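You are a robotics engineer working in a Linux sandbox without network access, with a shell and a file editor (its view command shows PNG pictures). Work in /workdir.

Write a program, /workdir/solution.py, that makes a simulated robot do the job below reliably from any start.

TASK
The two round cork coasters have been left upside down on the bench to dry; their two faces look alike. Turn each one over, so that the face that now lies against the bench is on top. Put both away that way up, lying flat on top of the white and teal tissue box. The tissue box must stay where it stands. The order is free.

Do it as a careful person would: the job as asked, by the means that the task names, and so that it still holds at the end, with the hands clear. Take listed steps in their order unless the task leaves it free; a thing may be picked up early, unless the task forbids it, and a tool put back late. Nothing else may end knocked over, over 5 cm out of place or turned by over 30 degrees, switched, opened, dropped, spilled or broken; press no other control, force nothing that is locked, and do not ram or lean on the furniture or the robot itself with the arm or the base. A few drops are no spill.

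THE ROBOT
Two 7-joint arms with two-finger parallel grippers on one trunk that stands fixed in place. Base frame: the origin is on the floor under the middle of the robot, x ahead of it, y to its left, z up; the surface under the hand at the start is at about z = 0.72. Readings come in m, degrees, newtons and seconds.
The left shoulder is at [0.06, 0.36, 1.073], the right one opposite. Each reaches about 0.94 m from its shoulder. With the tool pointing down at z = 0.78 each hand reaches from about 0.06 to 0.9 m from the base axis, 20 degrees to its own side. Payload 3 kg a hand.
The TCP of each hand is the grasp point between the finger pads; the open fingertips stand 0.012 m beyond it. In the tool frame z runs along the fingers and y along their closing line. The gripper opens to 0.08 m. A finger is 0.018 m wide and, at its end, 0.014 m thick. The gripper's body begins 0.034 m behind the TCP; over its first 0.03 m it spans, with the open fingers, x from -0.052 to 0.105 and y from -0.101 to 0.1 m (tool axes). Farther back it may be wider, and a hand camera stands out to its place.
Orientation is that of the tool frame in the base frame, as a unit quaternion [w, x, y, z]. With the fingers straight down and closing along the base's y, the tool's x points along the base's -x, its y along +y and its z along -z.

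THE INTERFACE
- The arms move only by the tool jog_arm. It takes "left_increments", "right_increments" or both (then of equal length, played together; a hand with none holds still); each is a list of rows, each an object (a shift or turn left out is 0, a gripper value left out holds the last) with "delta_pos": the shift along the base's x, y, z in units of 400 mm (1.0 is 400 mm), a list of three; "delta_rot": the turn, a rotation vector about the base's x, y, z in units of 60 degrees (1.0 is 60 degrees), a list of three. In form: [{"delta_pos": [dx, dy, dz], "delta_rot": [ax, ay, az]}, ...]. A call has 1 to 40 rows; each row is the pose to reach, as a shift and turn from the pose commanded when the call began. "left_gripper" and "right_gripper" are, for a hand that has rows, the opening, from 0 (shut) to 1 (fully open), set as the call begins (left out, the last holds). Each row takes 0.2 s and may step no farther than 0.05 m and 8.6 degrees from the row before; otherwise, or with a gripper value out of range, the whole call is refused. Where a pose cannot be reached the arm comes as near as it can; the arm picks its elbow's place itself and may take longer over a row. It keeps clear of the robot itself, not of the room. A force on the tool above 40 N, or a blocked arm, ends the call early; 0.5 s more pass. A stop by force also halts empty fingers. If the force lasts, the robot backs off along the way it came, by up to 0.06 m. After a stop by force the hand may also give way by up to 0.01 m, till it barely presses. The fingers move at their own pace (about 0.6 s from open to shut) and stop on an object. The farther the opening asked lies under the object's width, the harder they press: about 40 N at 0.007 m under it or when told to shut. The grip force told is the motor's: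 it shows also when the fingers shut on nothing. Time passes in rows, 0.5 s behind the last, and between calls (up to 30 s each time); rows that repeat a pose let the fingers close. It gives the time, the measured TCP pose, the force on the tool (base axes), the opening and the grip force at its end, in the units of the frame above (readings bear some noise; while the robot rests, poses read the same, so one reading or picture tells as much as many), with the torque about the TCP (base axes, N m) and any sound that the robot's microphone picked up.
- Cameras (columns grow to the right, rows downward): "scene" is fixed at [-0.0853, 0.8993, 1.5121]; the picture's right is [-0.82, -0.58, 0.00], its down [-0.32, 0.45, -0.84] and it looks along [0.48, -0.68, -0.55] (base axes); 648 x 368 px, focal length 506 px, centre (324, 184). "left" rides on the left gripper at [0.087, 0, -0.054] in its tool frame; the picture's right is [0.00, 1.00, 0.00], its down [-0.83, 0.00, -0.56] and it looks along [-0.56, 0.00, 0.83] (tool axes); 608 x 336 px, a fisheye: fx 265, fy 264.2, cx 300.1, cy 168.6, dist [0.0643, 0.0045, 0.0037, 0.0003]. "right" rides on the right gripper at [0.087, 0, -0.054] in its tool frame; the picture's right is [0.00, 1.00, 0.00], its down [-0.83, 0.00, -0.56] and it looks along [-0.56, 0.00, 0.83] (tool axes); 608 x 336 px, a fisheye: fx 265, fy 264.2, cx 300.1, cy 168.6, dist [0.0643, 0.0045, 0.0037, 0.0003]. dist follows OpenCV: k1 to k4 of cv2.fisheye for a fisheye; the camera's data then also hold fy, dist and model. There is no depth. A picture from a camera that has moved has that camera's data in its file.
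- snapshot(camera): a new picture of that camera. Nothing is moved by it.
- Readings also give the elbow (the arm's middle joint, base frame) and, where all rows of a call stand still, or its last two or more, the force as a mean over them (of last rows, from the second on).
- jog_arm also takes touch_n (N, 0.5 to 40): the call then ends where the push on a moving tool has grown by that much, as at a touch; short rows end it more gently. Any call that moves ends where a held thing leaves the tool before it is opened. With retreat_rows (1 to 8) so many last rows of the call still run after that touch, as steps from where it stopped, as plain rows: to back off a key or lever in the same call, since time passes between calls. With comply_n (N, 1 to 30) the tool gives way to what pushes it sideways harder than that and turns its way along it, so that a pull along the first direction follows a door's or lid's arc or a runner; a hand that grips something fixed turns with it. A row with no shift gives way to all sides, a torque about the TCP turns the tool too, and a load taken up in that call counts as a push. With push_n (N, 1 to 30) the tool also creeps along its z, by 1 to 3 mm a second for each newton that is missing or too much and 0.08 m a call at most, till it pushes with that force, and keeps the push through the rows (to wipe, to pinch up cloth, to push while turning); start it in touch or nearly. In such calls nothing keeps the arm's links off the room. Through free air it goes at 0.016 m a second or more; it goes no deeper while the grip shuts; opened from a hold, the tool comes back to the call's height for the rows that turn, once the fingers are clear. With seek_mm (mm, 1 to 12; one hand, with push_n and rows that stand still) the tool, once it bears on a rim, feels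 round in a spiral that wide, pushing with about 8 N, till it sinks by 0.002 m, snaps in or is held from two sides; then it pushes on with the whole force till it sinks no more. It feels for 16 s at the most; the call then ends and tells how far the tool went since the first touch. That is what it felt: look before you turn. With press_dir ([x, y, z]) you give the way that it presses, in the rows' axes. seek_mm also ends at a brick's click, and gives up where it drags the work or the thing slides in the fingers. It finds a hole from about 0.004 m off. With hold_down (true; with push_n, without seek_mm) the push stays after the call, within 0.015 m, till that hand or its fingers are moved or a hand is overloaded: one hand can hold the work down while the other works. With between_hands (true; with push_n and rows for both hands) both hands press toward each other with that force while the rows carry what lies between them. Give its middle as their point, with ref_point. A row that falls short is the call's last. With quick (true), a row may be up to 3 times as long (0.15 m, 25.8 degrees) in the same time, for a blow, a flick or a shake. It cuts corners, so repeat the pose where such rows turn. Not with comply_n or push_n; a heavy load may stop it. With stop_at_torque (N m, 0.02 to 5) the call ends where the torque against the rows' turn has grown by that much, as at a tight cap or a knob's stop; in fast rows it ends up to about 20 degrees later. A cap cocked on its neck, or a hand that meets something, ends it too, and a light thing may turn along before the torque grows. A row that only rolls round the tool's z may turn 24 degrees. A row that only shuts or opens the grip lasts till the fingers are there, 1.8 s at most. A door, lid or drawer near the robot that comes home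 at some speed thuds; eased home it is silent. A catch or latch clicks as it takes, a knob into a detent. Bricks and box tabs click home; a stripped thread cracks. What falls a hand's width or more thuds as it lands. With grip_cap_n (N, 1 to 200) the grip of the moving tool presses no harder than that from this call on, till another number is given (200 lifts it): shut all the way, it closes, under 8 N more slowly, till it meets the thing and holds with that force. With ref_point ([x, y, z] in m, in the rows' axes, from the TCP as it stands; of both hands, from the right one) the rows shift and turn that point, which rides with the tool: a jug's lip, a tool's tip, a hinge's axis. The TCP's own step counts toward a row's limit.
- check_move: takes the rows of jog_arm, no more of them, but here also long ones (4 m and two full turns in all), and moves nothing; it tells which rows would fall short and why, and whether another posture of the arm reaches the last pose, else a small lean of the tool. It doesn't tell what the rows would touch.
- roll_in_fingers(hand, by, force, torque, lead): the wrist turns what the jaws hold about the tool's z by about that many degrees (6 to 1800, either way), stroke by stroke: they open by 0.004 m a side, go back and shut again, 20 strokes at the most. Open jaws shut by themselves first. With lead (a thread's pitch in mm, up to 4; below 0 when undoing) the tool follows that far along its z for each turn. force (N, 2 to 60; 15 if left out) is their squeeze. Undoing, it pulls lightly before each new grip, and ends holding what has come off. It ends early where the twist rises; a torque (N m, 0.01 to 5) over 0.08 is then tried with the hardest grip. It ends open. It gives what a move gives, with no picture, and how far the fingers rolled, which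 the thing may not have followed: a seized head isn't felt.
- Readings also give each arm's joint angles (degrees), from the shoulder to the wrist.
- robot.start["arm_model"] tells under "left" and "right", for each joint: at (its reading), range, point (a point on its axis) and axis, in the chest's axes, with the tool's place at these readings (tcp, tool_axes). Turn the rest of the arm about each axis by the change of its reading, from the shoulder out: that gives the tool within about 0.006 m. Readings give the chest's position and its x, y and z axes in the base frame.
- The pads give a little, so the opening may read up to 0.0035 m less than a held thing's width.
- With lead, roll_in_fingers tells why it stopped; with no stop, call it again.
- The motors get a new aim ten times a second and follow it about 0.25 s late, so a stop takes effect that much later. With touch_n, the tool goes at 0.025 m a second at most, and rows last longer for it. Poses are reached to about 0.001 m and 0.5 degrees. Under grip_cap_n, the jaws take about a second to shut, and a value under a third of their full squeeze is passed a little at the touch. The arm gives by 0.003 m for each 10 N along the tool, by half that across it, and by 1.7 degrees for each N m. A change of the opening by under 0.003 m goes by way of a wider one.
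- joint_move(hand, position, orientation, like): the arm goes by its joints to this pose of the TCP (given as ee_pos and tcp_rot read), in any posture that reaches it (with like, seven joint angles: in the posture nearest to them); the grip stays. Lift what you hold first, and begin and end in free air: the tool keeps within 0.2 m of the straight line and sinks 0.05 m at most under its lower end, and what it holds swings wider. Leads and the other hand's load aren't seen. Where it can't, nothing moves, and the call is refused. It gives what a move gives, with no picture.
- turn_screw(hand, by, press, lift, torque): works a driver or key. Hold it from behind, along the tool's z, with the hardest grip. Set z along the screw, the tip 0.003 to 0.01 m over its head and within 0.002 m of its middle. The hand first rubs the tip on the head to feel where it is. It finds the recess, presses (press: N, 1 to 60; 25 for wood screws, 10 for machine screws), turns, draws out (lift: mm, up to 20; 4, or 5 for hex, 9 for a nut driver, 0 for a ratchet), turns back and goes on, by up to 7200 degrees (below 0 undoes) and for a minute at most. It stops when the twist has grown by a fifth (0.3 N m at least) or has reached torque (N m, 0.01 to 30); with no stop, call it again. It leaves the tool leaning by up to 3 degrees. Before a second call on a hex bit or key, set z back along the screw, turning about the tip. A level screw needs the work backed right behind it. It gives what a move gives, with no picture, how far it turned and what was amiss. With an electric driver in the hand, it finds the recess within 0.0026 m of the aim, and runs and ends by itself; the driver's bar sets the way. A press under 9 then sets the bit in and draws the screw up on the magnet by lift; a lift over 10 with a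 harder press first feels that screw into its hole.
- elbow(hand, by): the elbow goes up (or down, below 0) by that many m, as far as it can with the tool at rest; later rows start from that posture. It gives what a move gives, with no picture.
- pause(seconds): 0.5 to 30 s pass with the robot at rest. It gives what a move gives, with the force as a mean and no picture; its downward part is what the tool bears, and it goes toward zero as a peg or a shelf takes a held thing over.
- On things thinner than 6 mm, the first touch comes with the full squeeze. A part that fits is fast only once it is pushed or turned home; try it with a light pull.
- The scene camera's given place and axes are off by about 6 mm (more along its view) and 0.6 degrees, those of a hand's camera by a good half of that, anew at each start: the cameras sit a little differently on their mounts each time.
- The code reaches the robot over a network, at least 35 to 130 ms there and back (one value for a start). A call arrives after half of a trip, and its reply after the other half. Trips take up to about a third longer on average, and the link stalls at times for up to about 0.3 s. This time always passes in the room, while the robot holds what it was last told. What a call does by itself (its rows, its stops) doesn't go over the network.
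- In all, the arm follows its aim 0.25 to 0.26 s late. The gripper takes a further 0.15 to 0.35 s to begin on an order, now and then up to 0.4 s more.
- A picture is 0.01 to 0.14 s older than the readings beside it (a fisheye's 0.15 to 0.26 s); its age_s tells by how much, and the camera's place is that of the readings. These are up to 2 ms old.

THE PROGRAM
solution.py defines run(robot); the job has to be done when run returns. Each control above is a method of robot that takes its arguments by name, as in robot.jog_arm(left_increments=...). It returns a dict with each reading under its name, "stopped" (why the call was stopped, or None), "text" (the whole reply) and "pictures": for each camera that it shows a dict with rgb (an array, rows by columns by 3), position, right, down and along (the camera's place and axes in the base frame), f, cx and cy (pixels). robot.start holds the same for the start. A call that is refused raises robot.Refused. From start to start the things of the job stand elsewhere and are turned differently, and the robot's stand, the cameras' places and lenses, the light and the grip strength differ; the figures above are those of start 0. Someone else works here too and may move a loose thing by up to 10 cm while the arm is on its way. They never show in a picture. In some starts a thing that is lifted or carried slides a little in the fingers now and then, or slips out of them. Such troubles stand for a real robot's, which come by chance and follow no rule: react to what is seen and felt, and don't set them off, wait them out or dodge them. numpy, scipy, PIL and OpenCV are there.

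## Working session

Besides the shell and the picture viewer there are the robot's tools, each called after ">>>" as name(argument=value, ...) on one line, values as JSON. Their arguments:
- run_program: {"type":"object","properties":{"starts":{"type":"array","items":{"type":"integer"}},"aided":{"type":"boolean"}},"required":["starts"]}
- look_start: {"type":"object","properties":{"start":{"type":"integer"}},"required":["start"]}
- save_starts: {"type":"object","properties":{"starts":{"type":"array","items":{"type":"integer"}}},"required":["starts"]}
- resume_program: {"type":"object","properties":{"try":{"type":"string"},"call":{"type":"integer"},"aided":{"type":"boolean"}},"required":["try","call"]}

Start 0 reads:
time: 0.0
left_ee_pos: [0.561, 0.2853, 0.9721]
left_tcp_rot: [0.0, 0.0, 1.0, 0.0]
left_wrist_force: [-0.1, 0.4, -0.3]
left_wrist_torque: [0.01, 0.01, 0.01]
left_grip_width: 0.0801
left_grasp_force: 0.1
left_joint angles: [6.1, 0.6, 2.3, 133.7, 0.0, 45.7, 8.5]
left_elbow: [0.1423, 0.3464, 1.3871]
right_ee_pos: [0.5722, -0.2359, 1.0079]
right_tcp_rot: [0.0, 0.0, 1.0, 0.0]
right_wrist_force: [-0.9, -0.4, -0.3]
right_wrist_torque: [-0.01, 0.0, 0.01]
right_grip_width: 0.0799
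right_grasp_force: 0.0
right_joint angles: [9.1, 0.8, 4.5, 127.5, -0.1, 51.7, 13.7]
right_elbow: [0.1438, -0.3396, 1.3894]
chest position: [0.0001, -0.0001, 1.0732]
chest axes: [[1.0, -0.0002, 0.0], [0.0002, 1.0, 0.0], [0.0, 0.0, 1.0]]
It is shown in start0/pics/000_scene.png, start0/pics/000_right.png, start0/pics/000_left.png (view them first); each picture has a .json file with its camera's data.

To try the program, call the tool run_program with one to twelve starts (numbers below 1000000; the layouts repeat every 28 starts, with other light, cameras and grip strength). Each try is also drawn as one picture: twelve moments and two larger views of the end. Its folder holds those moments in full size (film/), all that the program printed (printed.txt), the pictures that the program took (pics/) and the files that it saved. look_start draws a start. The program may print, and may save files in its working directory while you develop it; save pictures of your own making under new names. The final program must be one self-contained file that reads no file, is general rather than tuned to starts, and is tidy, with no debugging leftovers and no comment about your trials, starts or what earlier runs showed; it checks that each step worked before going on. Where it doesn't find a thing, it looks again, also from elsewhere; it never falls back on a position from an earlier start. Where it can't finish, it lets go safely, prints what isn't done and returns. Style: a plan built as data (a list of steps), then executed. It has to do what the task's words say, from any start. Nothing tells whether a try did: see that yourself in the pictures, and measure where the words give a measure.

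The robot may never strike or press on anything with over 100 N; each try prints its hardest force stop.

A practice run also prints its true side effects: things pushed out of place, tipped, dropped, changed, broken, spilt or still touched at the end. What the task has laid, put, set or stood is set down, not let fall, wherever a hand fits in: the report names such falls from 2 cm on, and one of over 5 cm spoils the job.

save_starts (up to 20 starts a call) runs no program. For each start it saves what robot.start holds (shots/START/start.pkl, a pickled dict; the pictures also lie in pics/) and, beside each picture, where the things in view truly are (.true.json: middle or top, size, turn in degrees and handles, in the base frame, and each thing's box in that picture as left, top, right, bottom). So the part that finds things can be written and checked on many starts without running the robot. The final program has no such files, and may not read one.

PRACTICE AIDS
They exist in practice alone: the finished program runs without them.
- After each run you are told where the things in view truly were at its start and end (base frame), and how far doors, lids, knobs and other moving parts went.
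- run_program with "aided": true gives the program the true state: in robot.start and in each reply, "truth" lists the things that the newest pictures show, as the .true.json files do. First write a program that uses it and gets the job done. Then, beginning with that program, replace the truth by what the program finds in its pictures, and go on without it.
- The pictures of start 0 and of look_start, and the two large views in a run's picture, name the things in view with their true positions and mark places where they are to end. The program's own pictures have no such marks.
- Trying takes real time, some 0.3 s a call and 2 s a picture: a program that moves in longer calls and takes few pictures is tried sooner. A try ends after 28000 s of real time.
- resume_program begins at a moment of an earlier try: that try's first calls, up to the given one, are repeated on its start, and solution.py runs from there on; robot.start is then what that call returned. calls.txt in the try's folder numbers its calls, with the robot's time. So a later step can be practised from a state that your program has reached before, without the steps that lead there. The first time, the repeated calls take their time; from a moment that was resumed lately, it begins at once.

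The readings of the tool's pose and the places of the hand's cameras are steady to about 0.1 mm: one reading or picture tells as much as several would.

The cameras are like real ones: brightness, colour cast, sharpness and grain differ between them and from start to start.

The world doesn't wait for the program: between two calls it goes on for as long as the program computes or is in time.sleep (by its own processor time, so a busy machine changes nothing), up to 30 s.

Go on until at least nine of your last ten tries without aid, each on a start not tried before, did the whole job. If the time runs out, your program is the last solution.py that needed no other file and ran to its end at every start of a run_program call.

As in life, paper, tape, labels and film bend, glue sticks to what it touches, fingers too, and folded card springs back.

```bash
cd /workdir; ls -laR . | head -50; cat start0/pics/*.json; nproc; python3 -V
```

```text
.:
total 16
drwxr-xr-x  4 agent agent 4096 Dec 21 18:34 .
drwxr-xr-x 22 root  root  4096 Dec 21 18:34 ..
drwxr-xr-x  2 agent agent 4096 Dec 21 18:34 pics
drwxr-xr-x  3 agent agent 4096 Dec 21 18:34 start0

./pics:
total 8
drwxr-xr-x 2 agent agent 4096 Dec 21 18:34 .
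drwxr-xr-x 4 agent agent 4096 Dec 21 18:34 ..

./start0:
total 12
drwxr-xr-x 3 agent agent 4096 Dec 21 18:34 .
drwxr-xr-x 4 agent agent 4096 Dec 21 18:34 ..
drwxr-xr-x 2 agent agent 4096 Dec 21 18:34 pics

./start0/pics:
total 816
drwxr-xr-x 2 agent agent   4096 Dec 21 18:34 .
drwxr-xr-x 3 agent agent   4096 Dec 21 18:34 ..
-rw-r--r-- 1 agent agent    268 Jan  1  1970 000_left.json
-rw-r--r-- 1 agent agent 238878 Jan  1  1970 000_left.png
-rw-r--r-- 1 agent agent    271 Jan  1  1970 000_right.json
-rw-r--r-- 1 agent agent 252911 Jan  1  1970 000_right.png
-rw-r--r-- 1 agent agent    200 Jan  1  1970 000_scene.json
-rw-r--r-- 1 agent agent 317035 Jan  1  1970 000_scene.png
{"position": [0.4746, 0.2845, 1.025], "right": [-0.0006, 1.0, 0.0015], "down": [0.827, -0.0002, 0.5622], "along": [0.5622, 0.0016, -0.827], "f": 265.0, "cx": 300.1, "cy": 168.6, "fy": 264.2, "dist": [0.0643, 0.0045, 0.0037, 0.0003], "model": "fisheye", "age_s": 0.204}{"position": [0.485, -0.2359, 1.0615], "right": [-0.0006, 1.0, 0.0014], "down": [0.8269, -0.0003, 0.5624], "along": [0.5624, 0.0015, -0.8269], "f": 265.0, "cx": 300.1, "cy": 168.6, "fy": 264.2, "dist": [0.0643, 0.0045, 0.0037, 0.0003], "model": "fisheye", "age_s": 0.212}{"position": [-0.0853, 0.8993, 1.5121], "right": [-0.8168, -0.5769, 0.0], "down": [-0.3169, 0.4486, -0.8357], "along": [0.4821, -0.6826, -0.5492], "f": 505.5, "cx": 324.0, "cy": 184.0, "age_s": 0.021}2
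Python 3.13.15
```

View /workdir/start0/pics/000_scene.png

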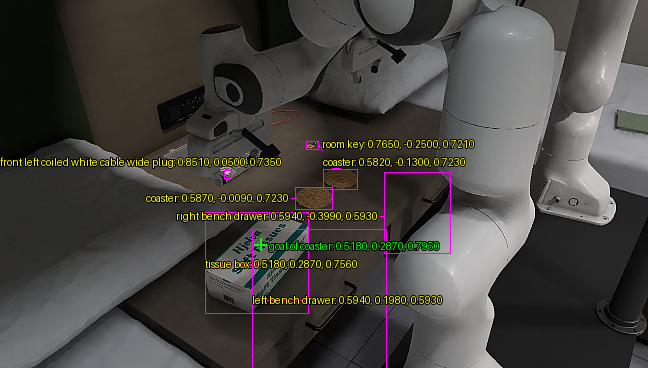

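View /workdir/start0/pics/000_left.png

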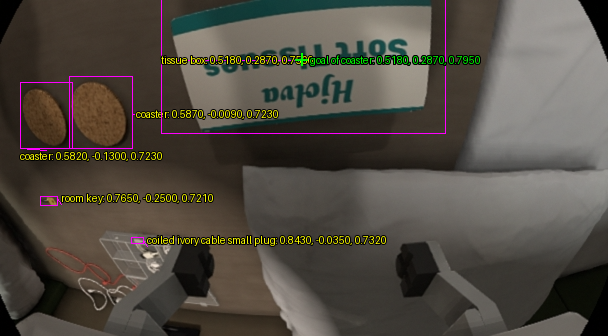

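View /workdir/start0/pics/000_right.png

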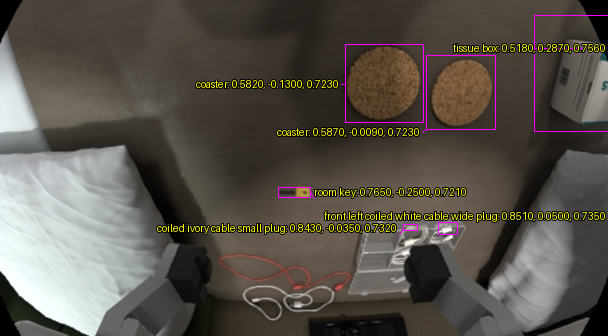

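>>> save_starts(starts=[0,1,2,3,4,5,6,7,8,9,10,11,12,13,14,15,16,17,18,19])

```text
shots/0: start.pkl, pics/000_scene.true.json, pics/000_right.true.json, pics/000_left.true.json
shots/1: start.pkl, pics/000_scene.true.json, pics/000_right.true.json, pics/000_left.true.json
shots/2: start.pkl, pics/000_scene.true.json, pics/000_right.true.json, pics/000_left.true.json
shots/3: start.pkl, pics/000_scene.true.json, pics/000_right.true.json, pics/000_left.true.json
shots/4: start.pkl, pics/000_scene.true.json, pics/000_right.true.json, pics/000_left.true.json
shots/5: start.pkl, pics/000_scene.true.json, pics/000_right.true.json, pics/000_left.true.json
shots/6: start.pkl, pics/000_scene.true.json, pics/000_right.true.json, pics/000_left.true.json
shots/7: start.pkl, pics/000_scene.true.json, pics/000_right.true.json, pics/000_left.true.json
shots/8: start.pkl, pics/000_scene.true.json, pics/000_right.true.json, pics/000_left.true.json
shots/9: start.pkl, pics/000_scene.true.json, pics/000_right.true.json, pics/000_left.true.json
shots/10: start.pkl, pics/000_scene.true.json, pics/000_right.true.json, pics/000_left.true.json
shots/11: start.pkl, pics/000_scene.true.json, pics/000_right.true.json, pics/000_left.true.json
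shots/12: start.pkl, pics/000_scene.true.json, pics/000_right.true.json, pics/000_left.true.json
shots/13: start.pkl, pics/000_scene.true.json, pics/000_right.true.json, pics/000_left.true.json
shots/14: start.pkl, pics/000_scene.true.json, pics/000_right.true.json, pics/000_left.true.json
shots/15: start.pkl, pics/000_scene.true.json, pics/000_right.true.json, pics/000_left.true.json
shots/16: start.pkl, pics/000_scene.true.json, pics/000_right.true.json, pics/000_left.true.json
shots/17: start.pkl, pics/000_scene.true.json, pics/000_right.true.json, pics/000_left.true.json
shots/18: start.pkl, pics/000_scene.true.json, pics/000_right.true.json, pics/000_left.true.json
shots/19: start.pkl, pics/000_scene.true.json, pics/000_right.true.json, pics/000_left.true.json
```

>>> save_starts(starts=[20,21,22,23,24,25,26,27])

```text
shots/20: start.pkl, pics/000_scene.true.json, pics/000_right.true.json, pics/000_left.true.json
shots/21: start.pkl, pics/000_scene.true.json, pics/000_right.true.json, pics/000_left.true.json
shots/22: start.pkl, pics/000_scene.true.json, pics/000_right.true.json, pics/000_left.true.json
shots/23: start.pkl, pics/000_scene.true.json, pics/000_right.true.json, pics/000_left.true.json
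shots/24: start.pkl, pics/000_scene.true.json, pics/000_right.true.json, pics/000_left.true.json
shots/25: start.pkl, pics/000_scene.true.json, pics/000_right.true.json, pics/000_left.true.json
shots/26: start.pkl, pics/000_scene.true.json, pics/000_right.true.json, pics/000_left.true.json
shots/27: start.pkl, pics/000_scene.true.json, pics/000_right.true.json, pics/000_left.true.json
```

```bash
cd /workdir; ls shots/0 shots/0/pics; for c in scene left right; do cat shots/0/pics/000_$c.true.json; echo; done; python3 -c "
import pickle
s=pickle.load(open('shots/0/start.pkl','rb'))
for k,v in s.items():
    if k=='pictures':
        for c,p in v.items(): print(c,{a:(b if a!='rgb' else b.shape) for a,b in p.items()})
    else: print(k,':',v)
"; pip list 2>/dev/null
```

```text
shots/0:
pics
start.pkl

shots/0/pics:
000_left.json
000_left.png
000_left.true.json
000_right.json
000_right.png
000_right.true.json
000_scene.json
000_scene.png
000_scene.true.json
{"time_s": 0.0, "things": [{"name": "coaster", "centre": [0.587, -0.009, 0.723], "size": [0.1, 0.1, 0.006], "yaw": -90.0, "tilt": 180, "foot_top_z": [0.72, 0.726], "box": [295, 187, 332, 209]}, {"name": "tissue box", "centre": [0.518, 0.287, 0.756], "size": [0.232, 0.118, 0.072], "yaw": -83.0, "tilt": 0, "foot_top_z": [0.72, 0.792], "box": [205, 212, 308, 313]}, {"name": "coaster", "centre": [0.582, -0.13, 0.723], "size": [0.1, 0.1, 0.006], "yaw": -90.0, "tilt": 180, "foot_top_z": [0.72, 0.726], "box": [323, 169, 357, 189]}, {"name": "room key", "centre": [0.765, -0.25, 0.721], "size": [0.05, 0.023, 0.002], "yaw": -90.0, "tilt": 0, "foot_top_z": [0.72, 0.722], "box": [306, 141, 318, 149]}, {"name": "left bench drawer", "centre": [0.594, 0.198, 0.593], "handles": [[0.365, 0.198, 0.615]], "moves": "slides", "axis": [-1.0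, 0.0, 0.0], "now": 0.0, "shut_open": [0.0, 0.36], "box": [252, 229, 386, 368]}, {"name": "coiled ivory cable small plug", "centre": [0.843, -0.035, 0.732], "size": [0.011, 0.006, 0.028], "yaw": -177.0, "tilt": 87, "foot_top_z": [0.728, 0.737]}, {"name": "front left coiled white cable wide plug", "centre": [0.851, 0.05, 0.735], "size": [0.015, 0.008, 0.038], "yaw": 25.0, "tilt": 91, "foot_top_z": [0.73, 0.74], "box": [224, 170, 231, 178]}, {"name": "right bench drawer", "centre": [0.594, -0.399, 0.593], "handles": [[0.365, -0.399, 0.615]], "moves": "slides", "axis": [-1.0, 0.0, 0.0], "now": 0.0, "shut_open": [0.0, 0.36], "box": [384, 172, 450, 253]}]}
{"time_s": 0.0, "things": [{"name": "coaster", "centre": [0.587, -0.009, 0.723], "size": [0.1, 0.1, 0.006], "yaw": -90.0, "tilt": 180, "foot_top_z": [0.72, 0.726], "box": [69, 76, 132, 148]}, {"name": "tissue box", "centre": [0.518, 0.287, 0.756], "size": [0.232, 0.118, 0.072], "yaw": -83.0, "tilt": 0, "foot_top_z": [0.72, 0.792], "box": [161, -11, 445, 133]}, {"name": "coaster", "centre": [0.582, -0.13, 0.723], "size": [0.1, 0.1, 0.006], "yaw": -90.0, "tilt": 180, "foot_top_z": [0.72, 0.726], "box": [20, 82, 72, 148]}, {"name": "room key", "centre": [0.765, -0.25, 0.721], "size": [0.05, 0.023, 0.002], "yaw": -90.0, "tilt": 0, "foot_top_z": [0.72, 0.722], "box": [40, 196, 57, 205]}, {"name": "left bench drawer", "centre": [0.594, 0.198, 0.593], "handles": [[0.365, 0.198, 0.615]], "moves": "slides", "axis": [-1.0, 0.0, 0.0], "now": 0.0, "shut_open": [0.0, 0.36]}, {"name": "coiled ivory cable small plug", "centre": [0.843, -0.035, 0.732], "size": [0.011, 0.006, 0.028], "yaw": -177.0, "tilt": 87, "foot_top_z": [0.728, 0.737], "box": [131, 237, 143, 243]}, {"name": "front left coiled white cable wide plug", "centre": [0.851, 0.05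, 0.735], "size": [0.015, 0.008, 0.038], "yaw": 25.0, "tilt": 91, "foot_top_z": [0.73, 0.74]}, {"name": "right bench drawer", "centre": [0.594, -0.399, 0.593], "handles": [[0.365, -0.399, 0.615]], "moves": "slides", "axis": [-1.0, 0.0, 0.0], "now": 0.0, "shut_open": [0.0, 0.36]}]}
{"time_s": 0.0, "things": [{"name": "coaster", "centre": [0.587, -0.009, 0.723], "size": [0.1, 0.1, 0.006], "yaw": -90.0, "tilt": 180, "foot_top_z": [0.72, 0.726], "box": [426, 55, 495, 129]}, {"name": "tissue box", "centre": [0.518, 0.287, 0.756], "size": [0.232, 0.118, 0.072], "yaw": -83.0, "tilt": 0, "foot_top_z": [0.72, 0.792], "box": [534, 15, 629, 131]}, {"name": "coaster", "centre": [0.582, -0.13, 0.723], "size": [0.1, 0.1, 0.006], "yaw": -90.0, "tilt": 180, "foot_top_z": [0.72, 0.726], "box": [345, 44, 423, 122]}, {"name": "room key", "centre": [0.765, -0.25, 0.721], "size": [0.05, 0.023, 0.002], "yaw": -90.0, "tilt": 0, "foot_top_z": [0.72, 0.722], "box": [278, 187, 310, 197]}, {"name": "left bench drawer", "centre": [0.594, 0.198, 0.593], "handles": [[0.365, 0.198, 0.615]], "moves": "slides", "axis": [-1.0, 0.0, 0.0], "now": 0.0, "shut_open": [0.0, 0.36]}, {"name": "coiled ivory cable small plug", "centre": [0.843, -0.035, 0.732], "size": [0.011, 0.006, 0.028], "yaw": -177.0, "tilt": 87, "foot_top_z": [0.728, 0.737], "box": [403, 224, 417, 230]}, {"name": "front left coiled white cable wide plug", "centre": [0.851, 0.05, 0.735], "size": [0.015, 0.008, 0.038], "yaw": 25.0, "tilt": 91, "foot_top_z": [0.73, 0.74], "box": [438, 222, 457, 234]}, {"name": "right bench drawer", "centre": [0.594, -0.399, 0.593], "handles": [[0.365, -0.399, 0.615]], "moves": "slides", "axis": [-1.0, 0.0, 0.0], "now": 0.0, "shut_open": [0.0, 0.36]}]}
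stopped : None
text : time: 0.0
left_ee_pos: [0.561, 0.2853, 0.9721]
left_tcp_rot: [0.0, 0.0, 1.0, 0.0]
left_wrist_force: [-0.1, 0.4, -0.3]
left_wrist_torque: [0.01, 0.01, 0.01]
left_grip_width: 0.0801
left_grasp_force: 0.1
left_joint angles: [6.1, 0.6, 2.3, 133.7, 0.0, 45.7, 8.5]
left_elbow: [0.1423, 0.3464, 1.3871]
right_ee_pos: [0.5722, -0.2359, 1.0079]
right_tcp_rot: [0.0, 0.0, 1.0, 0.0]
right_wrist_force: [-0.9, -0.4, -0.3]
right_wrist_torque: [-0.01, 0.0, 0.01]
right_grip_width: 0.0799
right_grasp_force: 0.0
right_joint angles: [9.1, 0.8, 4.5, 127.5, -0.1, 51.7, 13.7]
right_elbow: [0.1438, -0.3396, 1.3894]
chest position: [0.0001, -0.0001, 1.0732]
chest axes: [[1.0, -0.0002, 0.0], [0.0002, 1.0, 0.0], [0.0, 0.0, 1.0]]
time : 0.0
left_ee_pos : [0.561, 0.2853, 0.9721]
left_tcp_rot : [0.0, 0.0, 1.0, 0.0]
left_wrist_force : [-0.1, 0.4, -0.3]
left_wrist_torque : [0.01, 0.01, 0.01]
left_grip_width : 0.0801
left_grasp_force : 0.1
left_joint angles : [6.1, 0.6, 2.3, 133.7, 0.0, 45.7, 8.5]
left_elbow : [0.1423, 0.3464, 1.3871]
right_ee_pos : [0.5722, -0.2359, 1.0079]
right_tcp_rot : [0.0, 0.0, 1.0, 0.0]
right_wrist_force : [-0.9, -0.4, -0.3]
right_wrist_torque : [-0.01, 0.0, 0.01]
right_grip_width : 0.0799
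right_grasp_force : 0.0
right_joint angles : [9.1, 0.8, 4.5, 127.5, -0.1, 51.7, 13.7]
right_elbow : [0.1438, -0.3396, 1.3894]
chest position : [0.0001, -0.0001, 1.0732]
chest axes : [[1.0, -0.0002, 0.0], [0.0002, 1.0, 0.0], [0.0, 0.0, 1.0]]
scene {'position': array([-0.0853,  0.8993,  1.5121]), 'right': array([-0.8168, -0.5769,  0.    ]), 'down': array([-0.3169,  0.4486, -0.8357]), 'along': array([ 0.4821, -0.6826, -0.5492]), 'f': 505.5, 'cx': 324.0, 'cy': 184.0, 'age_s': 0.021, 'rgb': (368, 648, 3)}
right {'position': array([ 0.485 , -0.2359,  1.0615]), 'right': array([-6.0e-04,  1.0e+00,  1.4e-03]), 'down': array([ 8.269e-01, -3.000e-04,  5.624e-01]), 'along': array([ 0.5624,  0.0015, -0.8269]), 'f': 265.0, 'cx': 300.1, 'cy': 168.6, 'fy': 264.2, 'dist': array([0.0643, 0.0045, 0.0037, 0.0003]), 'model': 'fisheye', 'age_s': 0.212, 'rgb': (336, 608, 3)}
left {'position': array([0.4746, 0.2845, 1.025 ]), 'right': array([-6.0e-04,  1.0e+00,  1.5e-03]), 'down': array([ 8.270e-01, -2.000e-04,  5.622e-01]), 'along': array([ 0.5622,  0.0016, -0.827 ]), 'f': 265.0, 'cx': 300.1, 'cy': 168.6, 'fy': 264.2, 'dist': array([0.0643, 0.0045, 0.0037, 0.0003]), 'model': 'fisheye', 'age_s': 0.204, 'rgb': (336, 608, 3)}
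arm_model : {'left': {'at': [6.12, 0.62, 2.35, 133.65, -0.04, 45.73, 8.48], 'range': [[-164.0, 164.0], [-99.0, 99.0], [-164.0, 164.0], [6.0, 174.0], [-164.0, 164.0], [-33.0, 179.0], [-209.0, 119.0]], 'point': [[0.06, 0.36, 0.0], [0.06, 0.36, 0.0], [0.0634, 0.3596, 0.316], [0.145, 0.3475, 0.3151], [0.4739, 0.2984, 0.1061], [0.4739, 0.2984, 0.1061], [0.5609, 0.2855, -0.0009]], 'axis': [[0.0, 0.0, -1.0], [0.1066, 0.9943, 0.0], [-0.0107, 0.0012, -0.9999], [0.1472, 0.9891, -0.0004], [-0.7082, 0.1057, 0.698], [0.1477, 0.989, 0.0001], [0.0, -0.0001, 1.0]], 'slides': [False, False, False, False, False, False, False], 'tcp': [0.5609, 0.2855, -0.1009], 'tool_axes': [[-1.0, 0.0003, 0.0], [0.0003, 1.0, 0.0001], [0.0, 0.0001, -1.0]]}, 'right': {'at': [9.14, 0.75, 4.51, 127.53, -0.08, 51.71, 13.71], 'range': [[-164.0, 164.0], [-99.0, 99.0], [-164.0, 164.0], [6.0, 174.0], [-164.0, 164.0], [-33.0, 179.0], [-209.0, 119.0]], 'point': [[0.06, -0.36, 0.0], [0.06, -0.36, 0.0], [0.0641, -0.3593, 0.316], [0.1443, -0.3399, 0.3149], [0.4868, -0.2565, 0.1417], [0.4868, -0.2565, 0.1417], [0.5723, -0.2357, 0.0348]], 'axis': [[0.0, 0.0, 1.0], [-0.1589, 0.9873, 0.0], [0.013, 0.0021, 0.9999], [-0.236, 0.9718, 0.001], [0.7626, 0.1859, -0.6195], [-0.2368, 0.9716, -0.0001], [0.0001, 0.0, -1.0]], 'slides': [False, False, False, False, False, False, False], 'tcp': [0.5723, -0.2357, -0.0652], 'tool_axes': [[-1.0, 0.0001, -0.0001], [0.0001, 1.0, 0.0], [0.0001, 0.0, -1.0]]}}
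```

```bash
cd /workdir; python3 -c "
import pickle,json
import numpy as np
for i in range(28):
    s=pickle.load(open(f'shots/{i}/start.pkl','rb'))
    t={}
    for c in ['scene','left','right']:
        for th in json.load(open(f'shots/{i}/pics/000_{c}.true.json'))['things']:
            t[(th['name'],tuple(th['centre']))]=th
    print('---',i,s['left_ee_pos'],s['right_ee_pos'],s['chest position'], s['pictures']['scene']['position'])
    for k,th in t.items():
        if 'plug' in k[0]: continue
        print('   ',th['name'],th['centre'],th.get('size'),th.get('yaw'),th.get('tilt'),th.get('handles',''))
"; python3 -c "
import numpy,scipy,cv2,PIL;print(numpy.__version__,scipy.__version__,cv2.__version__,PIL.__version__)"; python3 -c "import matplotlib"; python3 -c "import mujoco"
```

```text
--- 0 [0.561, 0.2853, 0.9721] [0.5722, -0.2359, 1.0079] [0.0001, -0.0001, 1.0732] [-0.0853  0.8993  1.5121]
    coaster [0.587, -0.009, 0.723] [0.1, 0.1, 0.006] -90.0 180 
    tissue box [0.518, 0.287, 0.756] [0.232, 0.118, 0.072] -83.0 0 
    coaster [0.582, -0.13, 0.723] [0.1, 0.1, 0.006] -90.0 180 
    room key [0.765, -0.25, 0.721] [0.05, 0.023, 0.002] -90.0 0 
    left bench drawer [0.594, 0.198, 0.593] None None None [[0.365, 0.198, 0.615]]
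    right bench drawer [0.594, -0.399, 0.593] None None None [[0.365, -0.399, 0.615]]
--- 1 [0.5293, 0.3017, 0.9963] [0.6365, -0.1124, 1.001] [0.0, -0.0001, 1.0731] [-0.1162  0.9339  1.6099]
    coaster [0.637, -0.009, 0.723] [0.1, 0.1, 0.006] -90.0 180 
    tissue box [0.581, 0.408, 0.756] [0.232, 0.118, 0.072] -76.0 0 
    coaster [0.632, -0.13, 0.723] [0.1, 0.1, 0.006] -90.0 180 
    room key [0.815, -0.25, 0.721] [0.05, 0.023, 0.002] -90.0 0 
    coiled ivory cable [0.917, -0.018, 0.727] None None None 
    front left coiled white cable [0.919, 0.045, 0.727] None None None 
    clear organiser box [0.947, -0.02, 0.733] [0.203, 0.132, 0.027] -90.0 0 
    left bench drawer [0.644, 0.198, 0.593] None None None [[0.415, 0.199, 0.615]]
--- 2 [0.5508, 0.2973, 0.9571] [0.5177, -0.1143, 0.9494] [-0.0001, -0.0001, 1.073] [0.8425 0.6926 1.4745]
    coaster [0.687, -0.009, 0.723] [0.1, 0.1, 0.006] -90.0 180 
    tissue box [0.605, 0.364, 0.756] [0.232, 0.118, 0.072] 36.0 0 
    coaster [0.682, -0.13, 0.723] [0.1, 0.1, 0.006] -90.0 180 
    left bench drawer [0.694, 0.198, 0.593] None None None [[0.465, 0.198, 0.615]]
    room key [0.865, -0.25, 0.721] [0.05, 0.023, 0.002] -90.0 0 
--- 3 [0.4381, 0.289, 1.0274] [0.5686, -0.1253, 0.966] [0.0001, 0.0001, 1.073] [1.0652 0.3785 1.4607]
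    coaster [0.637, -0.009, 0.723] [0.1, 0.1, 0.006] -90.0 180 
    tissue box [0.579, 0.328, 0.756] [0.232, 0.118, 0.072] -83.0 0 
    coaster [0.632, -0.13, 0.723] [0.1, 0.1, 0.006] -90.0 180 
    room key [0.815, -0.25, 0.721] [0.05, 0.023, 0.002] -90.0 0 
    coiled ivory cable [0.917, -0.018, 0.727] None None None 
--- 4 [0.5704, 0.3206, 0.974] [0.4982, -0.1735, 0.9265] [0.0001, -0.0, 1.073] [0.7711 0.5932 1.5282]
    coaster [0.587, -0.009, 0.723] [0.1, 0.1, 0.006] -90.0 180 
    tissue box [0.515, 0.356, 0.756] [0.232, 0.118, 0.072] -33.0 0 
    coaster [0.582, -0.13, 0.723] [0.1, 0.1, 0.006] -90.0 180 
    room key [0.765, -0.25, 0.721] [0.05, 0.023, 0.002] -90.0 0 
    left bench drawer [0.594, 0.198, 0.593] None None None [[0.365, 0.198, 0.615]]
    right bench drawer [0.594, -0.399, 0.593] None None None [[0.365, -0.398, 0.615]]
    left white pillow [0.875, 0.561, 0.792] None None None 
    coiled ivory cable [0.867, -0.018, 0.727] None None None 
--- 5 [0.5659, 0.3624, 1.0074] [0.4811, -0.0621, 0.9651] [-0.0001, -0.0001, 1.073] [0.1716 0.728  1.5406]
    coaster [0.587, 0.041, 0.723] [0.1, 0.1, 0.006] -90.0 180 
    tissue box [0.465, 0.435, 0.756] [0.232, 0.118, 0.072] -63.0 0 
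    coaster [0.582, -0.08, 0.723] [0.1, 0.1, 0.006] -90.0 180 
    room key [0.765, -0.2, 0.721] [0.05, 0.023, 0.002] -90.0 0 
    left bench drawer [0.594, 0.248, 0.593] None None None [[0.365, 0.249, 0.615]]
--- 6 [0.4287, 0.3216, 0.9271] [0.5428, -0.0546, 0.9703] [0.0001, -0.0, 1.0729] [0.9594 0.8228 1.3281]
    coaster [0.637, 0.041, 0.723] [0.1, 0.1, 0.006] -90.0 180 
    tissue box [0.569, 0.457, 0.756] [0.232, 0.118, 0.072] 111.0 0 
    coaster [0.632, -0.08, 0.723] [0.1, 0.1, 0.006] -90.0 180 
    room key [0.815, -0.2, 0.721] [0.05, 0.023, 0.002] -90.0 0 
    left bench drawer [0.644, 0.248, 0.593] None None None [[0.415, 0.249, 0.615]]
--- 7 [0.4662, 0.2657, 0.9696] [0.5636, -0.1741, 0.9494] [-0.0002, 0.0001, 1.0729] [0.865  0.5535 1.4896]
    coaster [0.637, -0.009, 0.723] [0.1, 0.1, 0.006] -90.0 180 
    tissue box [0.536, 0.289, 0.756] [0.232, 0.118, 0.072] 62.0 0 
    coaster [0.632, -0.13, 0.723] [0.1, 0.1, 0.006] -90.0 180 
    room key [0.815, -0.25, 0.721] [0.05, 0.023, 0.002] -90.0 0 
    left bench drawer [0.644, 0.198, 0.593] None None None [[0.415, 0.198, 0.615]]
    right bench drawer [0.644, -0.399, 0.593] None None None [[0.415, -0.399, 0.615]]
    coiled ivory cable [0.917, -0.018, 0.727] None None None 
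--- 8 [0.5171, 0.2572, 0.9994] [0.6443, -0.2321, 0.9298] [-0.0001, 0.0001, 1.073] [ 1.0363 -0.0043  1.4552]
    coaster [0.687, 0.041, 0.723] [0.1, 0.1, 0.006] -90.0 180 
    tissue box [0.573, 0.232, 0.756] [0.232, 0.118, 0.072] -127.0 0 
    coaster [0.682, -0.08, 0.723] [0.1, 0.1, 0.006] -90.0 180 
    room key [0.865, -0.2, 0.721] [0.05, 0.023, 0.002] -90.0 0 
    right bench drawer [0.694, -0.349, 0.593] None None None [[0.465, -0.348, 0.615]]
    left bench drawer [0.694, 0.248, 0.593] None None None [[0.465, 0.249, 0.615]]
--- 9 [0.4714, 0.2283, 0.9802] [0.4898, -0.1592, 1.0253] [0.0, -0.0, 1.0733] [1.0061 0.4574 1.5297]
    coaster [0.687, -0.009, 0.723] [0.1, 0.1, 0.006] -90.0 180 
    tissue box [0.572, 0.345, 0.756] [0.232, 0.118, 0.072] -125.0 0 
    coaster [0.682, -0.13, 0.723] [0.1, 0.1, 0.006] -90.0 180 
    left bench drawer [0.694, 0.198, 0.593] None None None [[0.465, 0.199, 0.615]]
--- 10 [0.5656, 0.3854, 1.0232] [0.6539, -0.2193, 0.9301] [0.0, 0.0001, 1.073] [1.1188 0.2529 1.4673]
    coaster [0.687, -0.009, 0.723] [0.1, 0.1, 0.006] -90.0 180 
    tissue box [0.61, 0.335, 0.756] [0.232, 0.118, 0.072] 144.0 0 
    coaster [0.682, -0.13, 0.723] [0.1, 0.1, 0.006] -90.0 180 
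    room key [0.865, -0.25, 0.721] [0.05, 0.023, 0.002] -90.0 0 
    right bench drawer [0.694, -0.399, 0.593] None None None [[0.465, -0.398, 0.615]]
    coiled ivory cable [0.967, -0.018, 0.727] None None None 
    clear organiser box [0.997, -0.02, 0.733] [0.203, 0.132, 0.027] -90.0 0 
--- 11 [0.5597, 0.2428, 0.9454] [0.5068, -0.2468, 0.9762] [0.0002, 0.0, 1.073] [0.0762 0.5612 1.2907]
    coaster [0.637, -0.009, 0.723] [0.1, 0.1, 0.006] -90.0 180 
    tissue box [0.518, 0.188, 0.756] [0.232, 0.118, 0.072] -97.0 0 
    coaster [0.632, -0.13, 0.723] [0.1, 0.1, 0.006] -90.0 180 
    left bench drawer [0.644, 0.198, 0.593] None None None [[0.415, 0.198, 0.615]]
    room key [0.815, -0.25, 0.721] [0.05, 0.023, 0.002] -90.0 0 
    right bench drawer [0.644, -0.399, 0.593] None None None [[0.415, -0.399, 0.615]]
--- 12 [0.5588, 0.2522, 0.9835] [0.579, -0.2064, 1.0153] [-0.0, -0.0001, 1.073] [ 0.909  -0.3748  1.4024]
    coaster [0.637, -0.009, 0.723] [0.1, 0.1, 0.006] -90.0 180 
    tissue box [0.531, 0.266, 0.756] [0.232, 0.118, 0.072] -70.0 0 
    coaster [0.632, -0.13, 0.723] [0.1, 0.1, 0.006] -90.0 180 
    room key [0.815, -0.25, 0.721] [0.05, 0.023, 0.002] -90.0 0 
    left bench drawer [0.644, 0.198, 0.593] None None None [[0.415, 0.198, 0.615]]
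--- 13 [0.543, 0.3621, 1.009] [0.5395, -0.1654, 0.9831] [-0.0, -0.0, 1.0732] [1.0602 0.1753 1.4693]
    coaster [0.687, 0.041, 0.723] [0.1, 0.1, 0.006] -90.0 180 
    tissue box [0.588, 0.247, 0.756] [0.232, 0.118, 0.072] 104.0 0 
    coaster [0.682, -0.08, 0.723] [0.1, 0.1, 0.006] -90.0 180 
    room key [0.865, -0.2, 0.721] [0.05, 0.023, 0.002] -90.0 0 
--- 14 [0.6073, 0.3359, 0.951] [0.5864, -0.1552, 1.0103] [0.0001, -0.0, 1.0728] [ 0.9019 -0.4703  1.3015]
    coaster [0.637, -0.009, 0.723] [0.1, 0.1, 0.006] -90.0 180 
    tissue box [0.562, 0.235, 0.756] [0.232, 0.118, 0.072] 24.0 0 
    coaster [0.632, -0.13, 0.723] [0.1, 0.1, 0.006] -90.0 180 
    room key [0.815, -0.25, 0.721] [0.05, 0.023, 0.002] -90.0 0 
    left white pillow [0.926, 0.561, 0.792] None None None 
--- 15 [0.4922, 0.3025, 0.97] [0.5766, -0.21, 0.964] [-0.0001, -0.0002, 1.073] [ 1.0524 -0.0816  1.4801]
    coaster [0.637, -0.009, 0.723] [0.1, 0.1, 0.006] -90.0 180 
    tissue box [0.587, 0.343, 0.756] [0.232, 0.118, 0.072] -103.0 0 
    coaster [0.632, -0.13, 0.723] [0.1, 0.1, 0.006] -90.0 180 
    room key [0.815, -0.25, 0.721] [0.05, 0.023, 0.002] -90.0 0 
    left bench drawer [0.644, 0.198, 0.593] None None None [[0.415, 0.199, 0.615]]
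    right bench drawer [0.644, -0.399, 0.593] None None None [[0.415, -0.398, 0.615]]
--- 16 [0.514, 0.3694, 0.9685] [0.6273, -0.1859, 1.0187] [-0.0001, -0.0001, 1.073] [1.0699 0.0081 1.4926]
    coaster [0.637, -0.009, 0.723] [0.1, 0.1, 0.006] -90.0 180 
    tissue box [0.561, 0.393, 0.756] [0.232, 0.118, 0.072] -175.0 0 
    coaster [0.632, -0.13, 0.723] [0.1, 0.1, 0.006] -90.0 180 
    room key [0.815, -0.25, 0.721] [0.05, 0.023, 0.002] -90.0 0 
    left bench drawer [0.644, 0.198, 0.593] None None None [[0.415, 0.198, 0.615]]
    coiled ivory cable [0.917, -0.018, 0.727] None None None 
--- 17 [0.5231, 0.2066, 0.9269] [0.5548, -0.1702, 1.0075] [-0.0, 0.0001, 1.0729] [1.006  0.665  1.7415]
    coaster [0.637, -0.009, 0.723] [0.1, 0.1, 0.006] -90.0 180 
    tissue box [0.536, 0.266, 0.756] [0.232, 0.118, 0.072] -168.0 0 
    coaster [0.632, -0.13, 0.723] [0.1, 0.1, 0.006] -90.0 180 
    left bench drawer [0.644, 0.198, 0.593] None None None [[0.415, 0.198, 0.615]]
    room key [0.815, -0.25, 0.721] [0.05, 0.023, 0.002] -90.0 0 
--- 18 [0.4837, 0.1806, 0.949] [0.5562, -0.1792, 0.9865] [0.0001, 0.0, 1.0729] [0.9792 0.7293 1.7045]
    coaster [0.687, -0.009, 0.723] [0.1, 0.1, 0.006] -90.0 180 
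    tissue box [0.591, 0.208, 0.756] [0.232, 0.118, 0.072] 24.0 0 
    coaster [0.682, -0.13, 0.723] [0.1, 0.1, 0.006] -90.0 180 
    room key [0.865, -0.25, 0.721] [0.05, 0.023, 0.002] -90.0 0 
    left bench drawer [0.694, 0.198, 0.593] None None None [[0.465, 0.198, 0.615]]
--- 19 [0.5141, 0.3147, 0.9509] [0.5438, -0.176, 0.979] [-0.0001, 0.0002, 1.0732] [0.9992 0.697  1.3668]
    coaster [0.637, -0.009, 0.723] [0.1, 0.1, 0.006] -90.0 180 
    tissue box [0.549, 0.397, 0.756] [0.232, 0.118, 0.072] 129.0 0 
    coaster [0.632, -0.13, 0.723] [0.1, 0.1, 0.006] -90.0 180 
    room key [0.815, -0.25, 0.721] [0.05, 0.023, 0.002] -90.0 0 
    left bench drawer [0.644, 0.198, 0.593] None None None [[0.415, 0.198, 0.615]]
--- 20 [0.469, 0.2223, 1.0124] [0.6563, -0.1352, 1.0351] [-0.0, 0.0002, 1.073] [0.7467 0.5987 1.5386]
    coaster [0.687, 0.041, 0.723] [0.1, 0.1, 0.006] -90.0 180 
    tissue box [0.632, 0.317, 0.756] [0.232, 0.118, 0.072] 124.0 0 
    coaster [0.682, -0.08, 0.723] [0.1, 0.1, 0.006] -90.0 180 
    room key [0.865, -0.2, 0.721] [0.05, 0.023, 0.002] -90.0 0 
--- 21 [0.4954, 0.2075, 1.033] [0.4722, -0.2101, 0.9913] [0.0, 0.0001, 1.0731] [ 1.0794 -0.2006  1.3771]
    coaster [0.687, -0.009, 0.723] [0.1, 0.1, 0.006] -90.0 180 
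    tissue box [0.607, 0.158, 0.756] [0.232, 0.118, 0.072] -166.0 0 
    coaster [0.682, -0.13, 0.723] [0.1, 0.1, 0.006] -90.0 180 
--- 22 [0.589, 0.2626, 0.9807] [0.6126, -0.2536, 0.9969] [-0.0001, 0.0001, 1.0729] [ 0.2831 -0.606   1.2698]
    coaster [0.637, 0.041, 0.723] [0.1, 0.1, 0.006] -90.0 180 
    tissue box [0.544, 0.234, 0.756] [0.232, 0.118, 0.072] 174.0 0 
    coaster [0.632, -0.08, 0.723] [0.1, 0.1, 0.006] -90.0 180 
    room key [0.815, -0.2, 0.721] [0.05, 0.023, 0.002] -90.0 0 
    left bench drawer [0.644, 0.248, 0.593] None None None [[0.415, 0.248, 0.615]]
    front left coiled white cable [0.919, 0.095, 0.727] None None None 
--- 23 [0.4804, 0.2677, 0.9265] [0.6223, -0.22, 0.9947] [0.0, 0.0001, 1.073] [0.9276 0.502  1.5132]
    coaster [0.587, -0.009, 0.723] [0.1, 0.1, 0.006] -90.0 180 
    tissue box [0.443, 0.395, 0.756] [0.232, 0.118, 0.072] 74.0 0 
    coaster [0.582, -0.13, 0.723] [0.1, 0.1, 0.006] -90.0 180 
    room key [0.765, -0.25, 0.721] [0.05, 0.023, 0.002] -90.0 0 
    left bench drawer [0.594, 0.198, 0.593] None None None [[0.365, 0.198, 0.615]]
    coiled ivory cable [0.867, -0.018, 0.727] None None None 
    clear organiser box [0.897, -0.02, 0.733] [0.203, 0.132, 0.027] -90.0 0 
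    right bench drawer [0.594, -0.399, 0.593] None None None [[0.365, -0.399, 0.615]]
--- 24 [0.4748, 0.3403, 1.0313] [0.6102, -0.1275, 0.934] [0.0, -0.0, 1.0733] [0.8981 0.9561 1.6644]
    coaster [0.637, 0.041, 0.723] [0.1, 0.1, 0.006] -90.0 180 
    tissue box [0.533, 0.336, 0.756] [0.232, 0.118, 0.072] -106.0 0 
    coaster [0.632, -0.08, 0.723] [0.1, 0.1, 0.006] -90.0 180 
    room key [0.815, -0.2, 0.721] [0.05, 0.023, 0.002] -90.0 0 
    coiled ivory cable [0.917, 0.032, 0.727] None None None 
    right bench drawer [0.644, -0.349, 0.593] None None None [[0.415, -0.348, 0.615]]
    clear organiser box [0.947, 0.03, 0.733] [0.203, 0.132, 0.027] -90.0 0 
    front left coiled white cable [0.919, 0.095, 0.727] None None None 
--- 25 [0.6102, 0.268, 0.9872] [0.56, -0.1766, 1.0091] [0.0002, -0.0, 1.073] [0.293  0.5962 1.4264]
    coaster [0.587, -0.009, 0.723] [0.1, 0.1, 0.006] -90.0 180 
    tissue box [0.482, 0.178, 0.756] [0.232, 0.118, 0.072] -159.0 0 
    coaster [0.582, -0.13, 0.723] [0.1, 0.1, 0.006] -90.0 180 
    room key [0.765, -0.25, 0.721] [0.05, 0.023, 0.002] -90.0 0 
    left bench drawer [0.594, 0.198, 0.593] None None None [[0.365, 0.198, 0.615]]
    front left coiled white cable [0.869, 0.045, 0.727] None None None 
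    coiled ivory cable [0.867, -0.018, 0.727] None None None 
    left white pillow [0.876, 0.561, 0.792] None None None 
--- 26 [0.5023, 0.2495, 0.9542] [0.6512, -0.2304, 1.0212] [-0.0001, 0.0, 1.0729] [0.9203 0.5656 1.4087]
    coaster [0.637, -0.009, 0.723] [0.1, 0.1, 0.006] -90.0 180 
    tissue box [0.549, 0.298, 0.756] [0.232, 0.118, 0.072] -147.0 0 
    coaster [0.632, -0.13, 0.723] [0.1, 0.1, 0.006] -90.0 180 
    room key [0.815, -0.25, 0.721] [0.05, 0.023, 0.002] -90.0 0 
    left bench drawer [0.644, 0.198, 0.593] None None None [[0.415, 0.198, 0.615]]
--- 27 [0.5507, 0.2963, 1.0352] [0.6277, -0.1232, 0.981] [-0.0001, 0.0001, 1.0729] [0.8996 0.4816 1.5698]
    coaster [0.637, 0.041, 0.723] [0.1, 0.1, 0.006] -90.0 180 
    tissue box [0.583, 0.393, 0.756] [0.232, 0.118, 0.072] -89.0 0 
    coaster [0.632, -0.08, 0.723] [0.1, 0.1, 0.006] -90.0 180 
    room key [0.815, -0.2, 0.721] [0.05, 0.023, 0.002] -90.0 0 
    coiled ivory cable [0.917, 0.032, 0.727] None None None 
    clear organiser box [0.947, 0.03, 0.733] [0.203, 0.132, 0.027] -90.0 0 
    front left coiled white cable [0.919, 0.095, 0.727] None None None 
    right bench drawer [0.644, -0.349, 0.593] None None None [[0.415, -0.348, 0.615]]
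2.3.5 1.16.1 4.12.0 12.3.0Traceback (most recent call last):
  File "<string>", line 1, in <module>
    import matplotlib
ModuleNotFoundError: No module named 'matplotlib'
```

```bash
cd /workdir; mkdir -p view; python3 -c "
import pickle,cv2,numpy as np
for part in range(4):
  rows=[]
  for i in range(part*7,part*7+7):
    s=pickle.load(open(f'shots/{i}/start.pkl','rb'))
    ims=[cv2.resize(s['pictures'][c]['rgb'],(500,280)) for c in ['scene','right','left']]
    r=np.hstack(ims).copy(); cv2.putText(r,str(i),(5,25),0,0.9,(255,255,0),2); rows.append(r)
  cv2.imwrite(f'view/all{part}.png',np.vstack(rows)[:,:,::-1])
"
```

```text
(no output)
```

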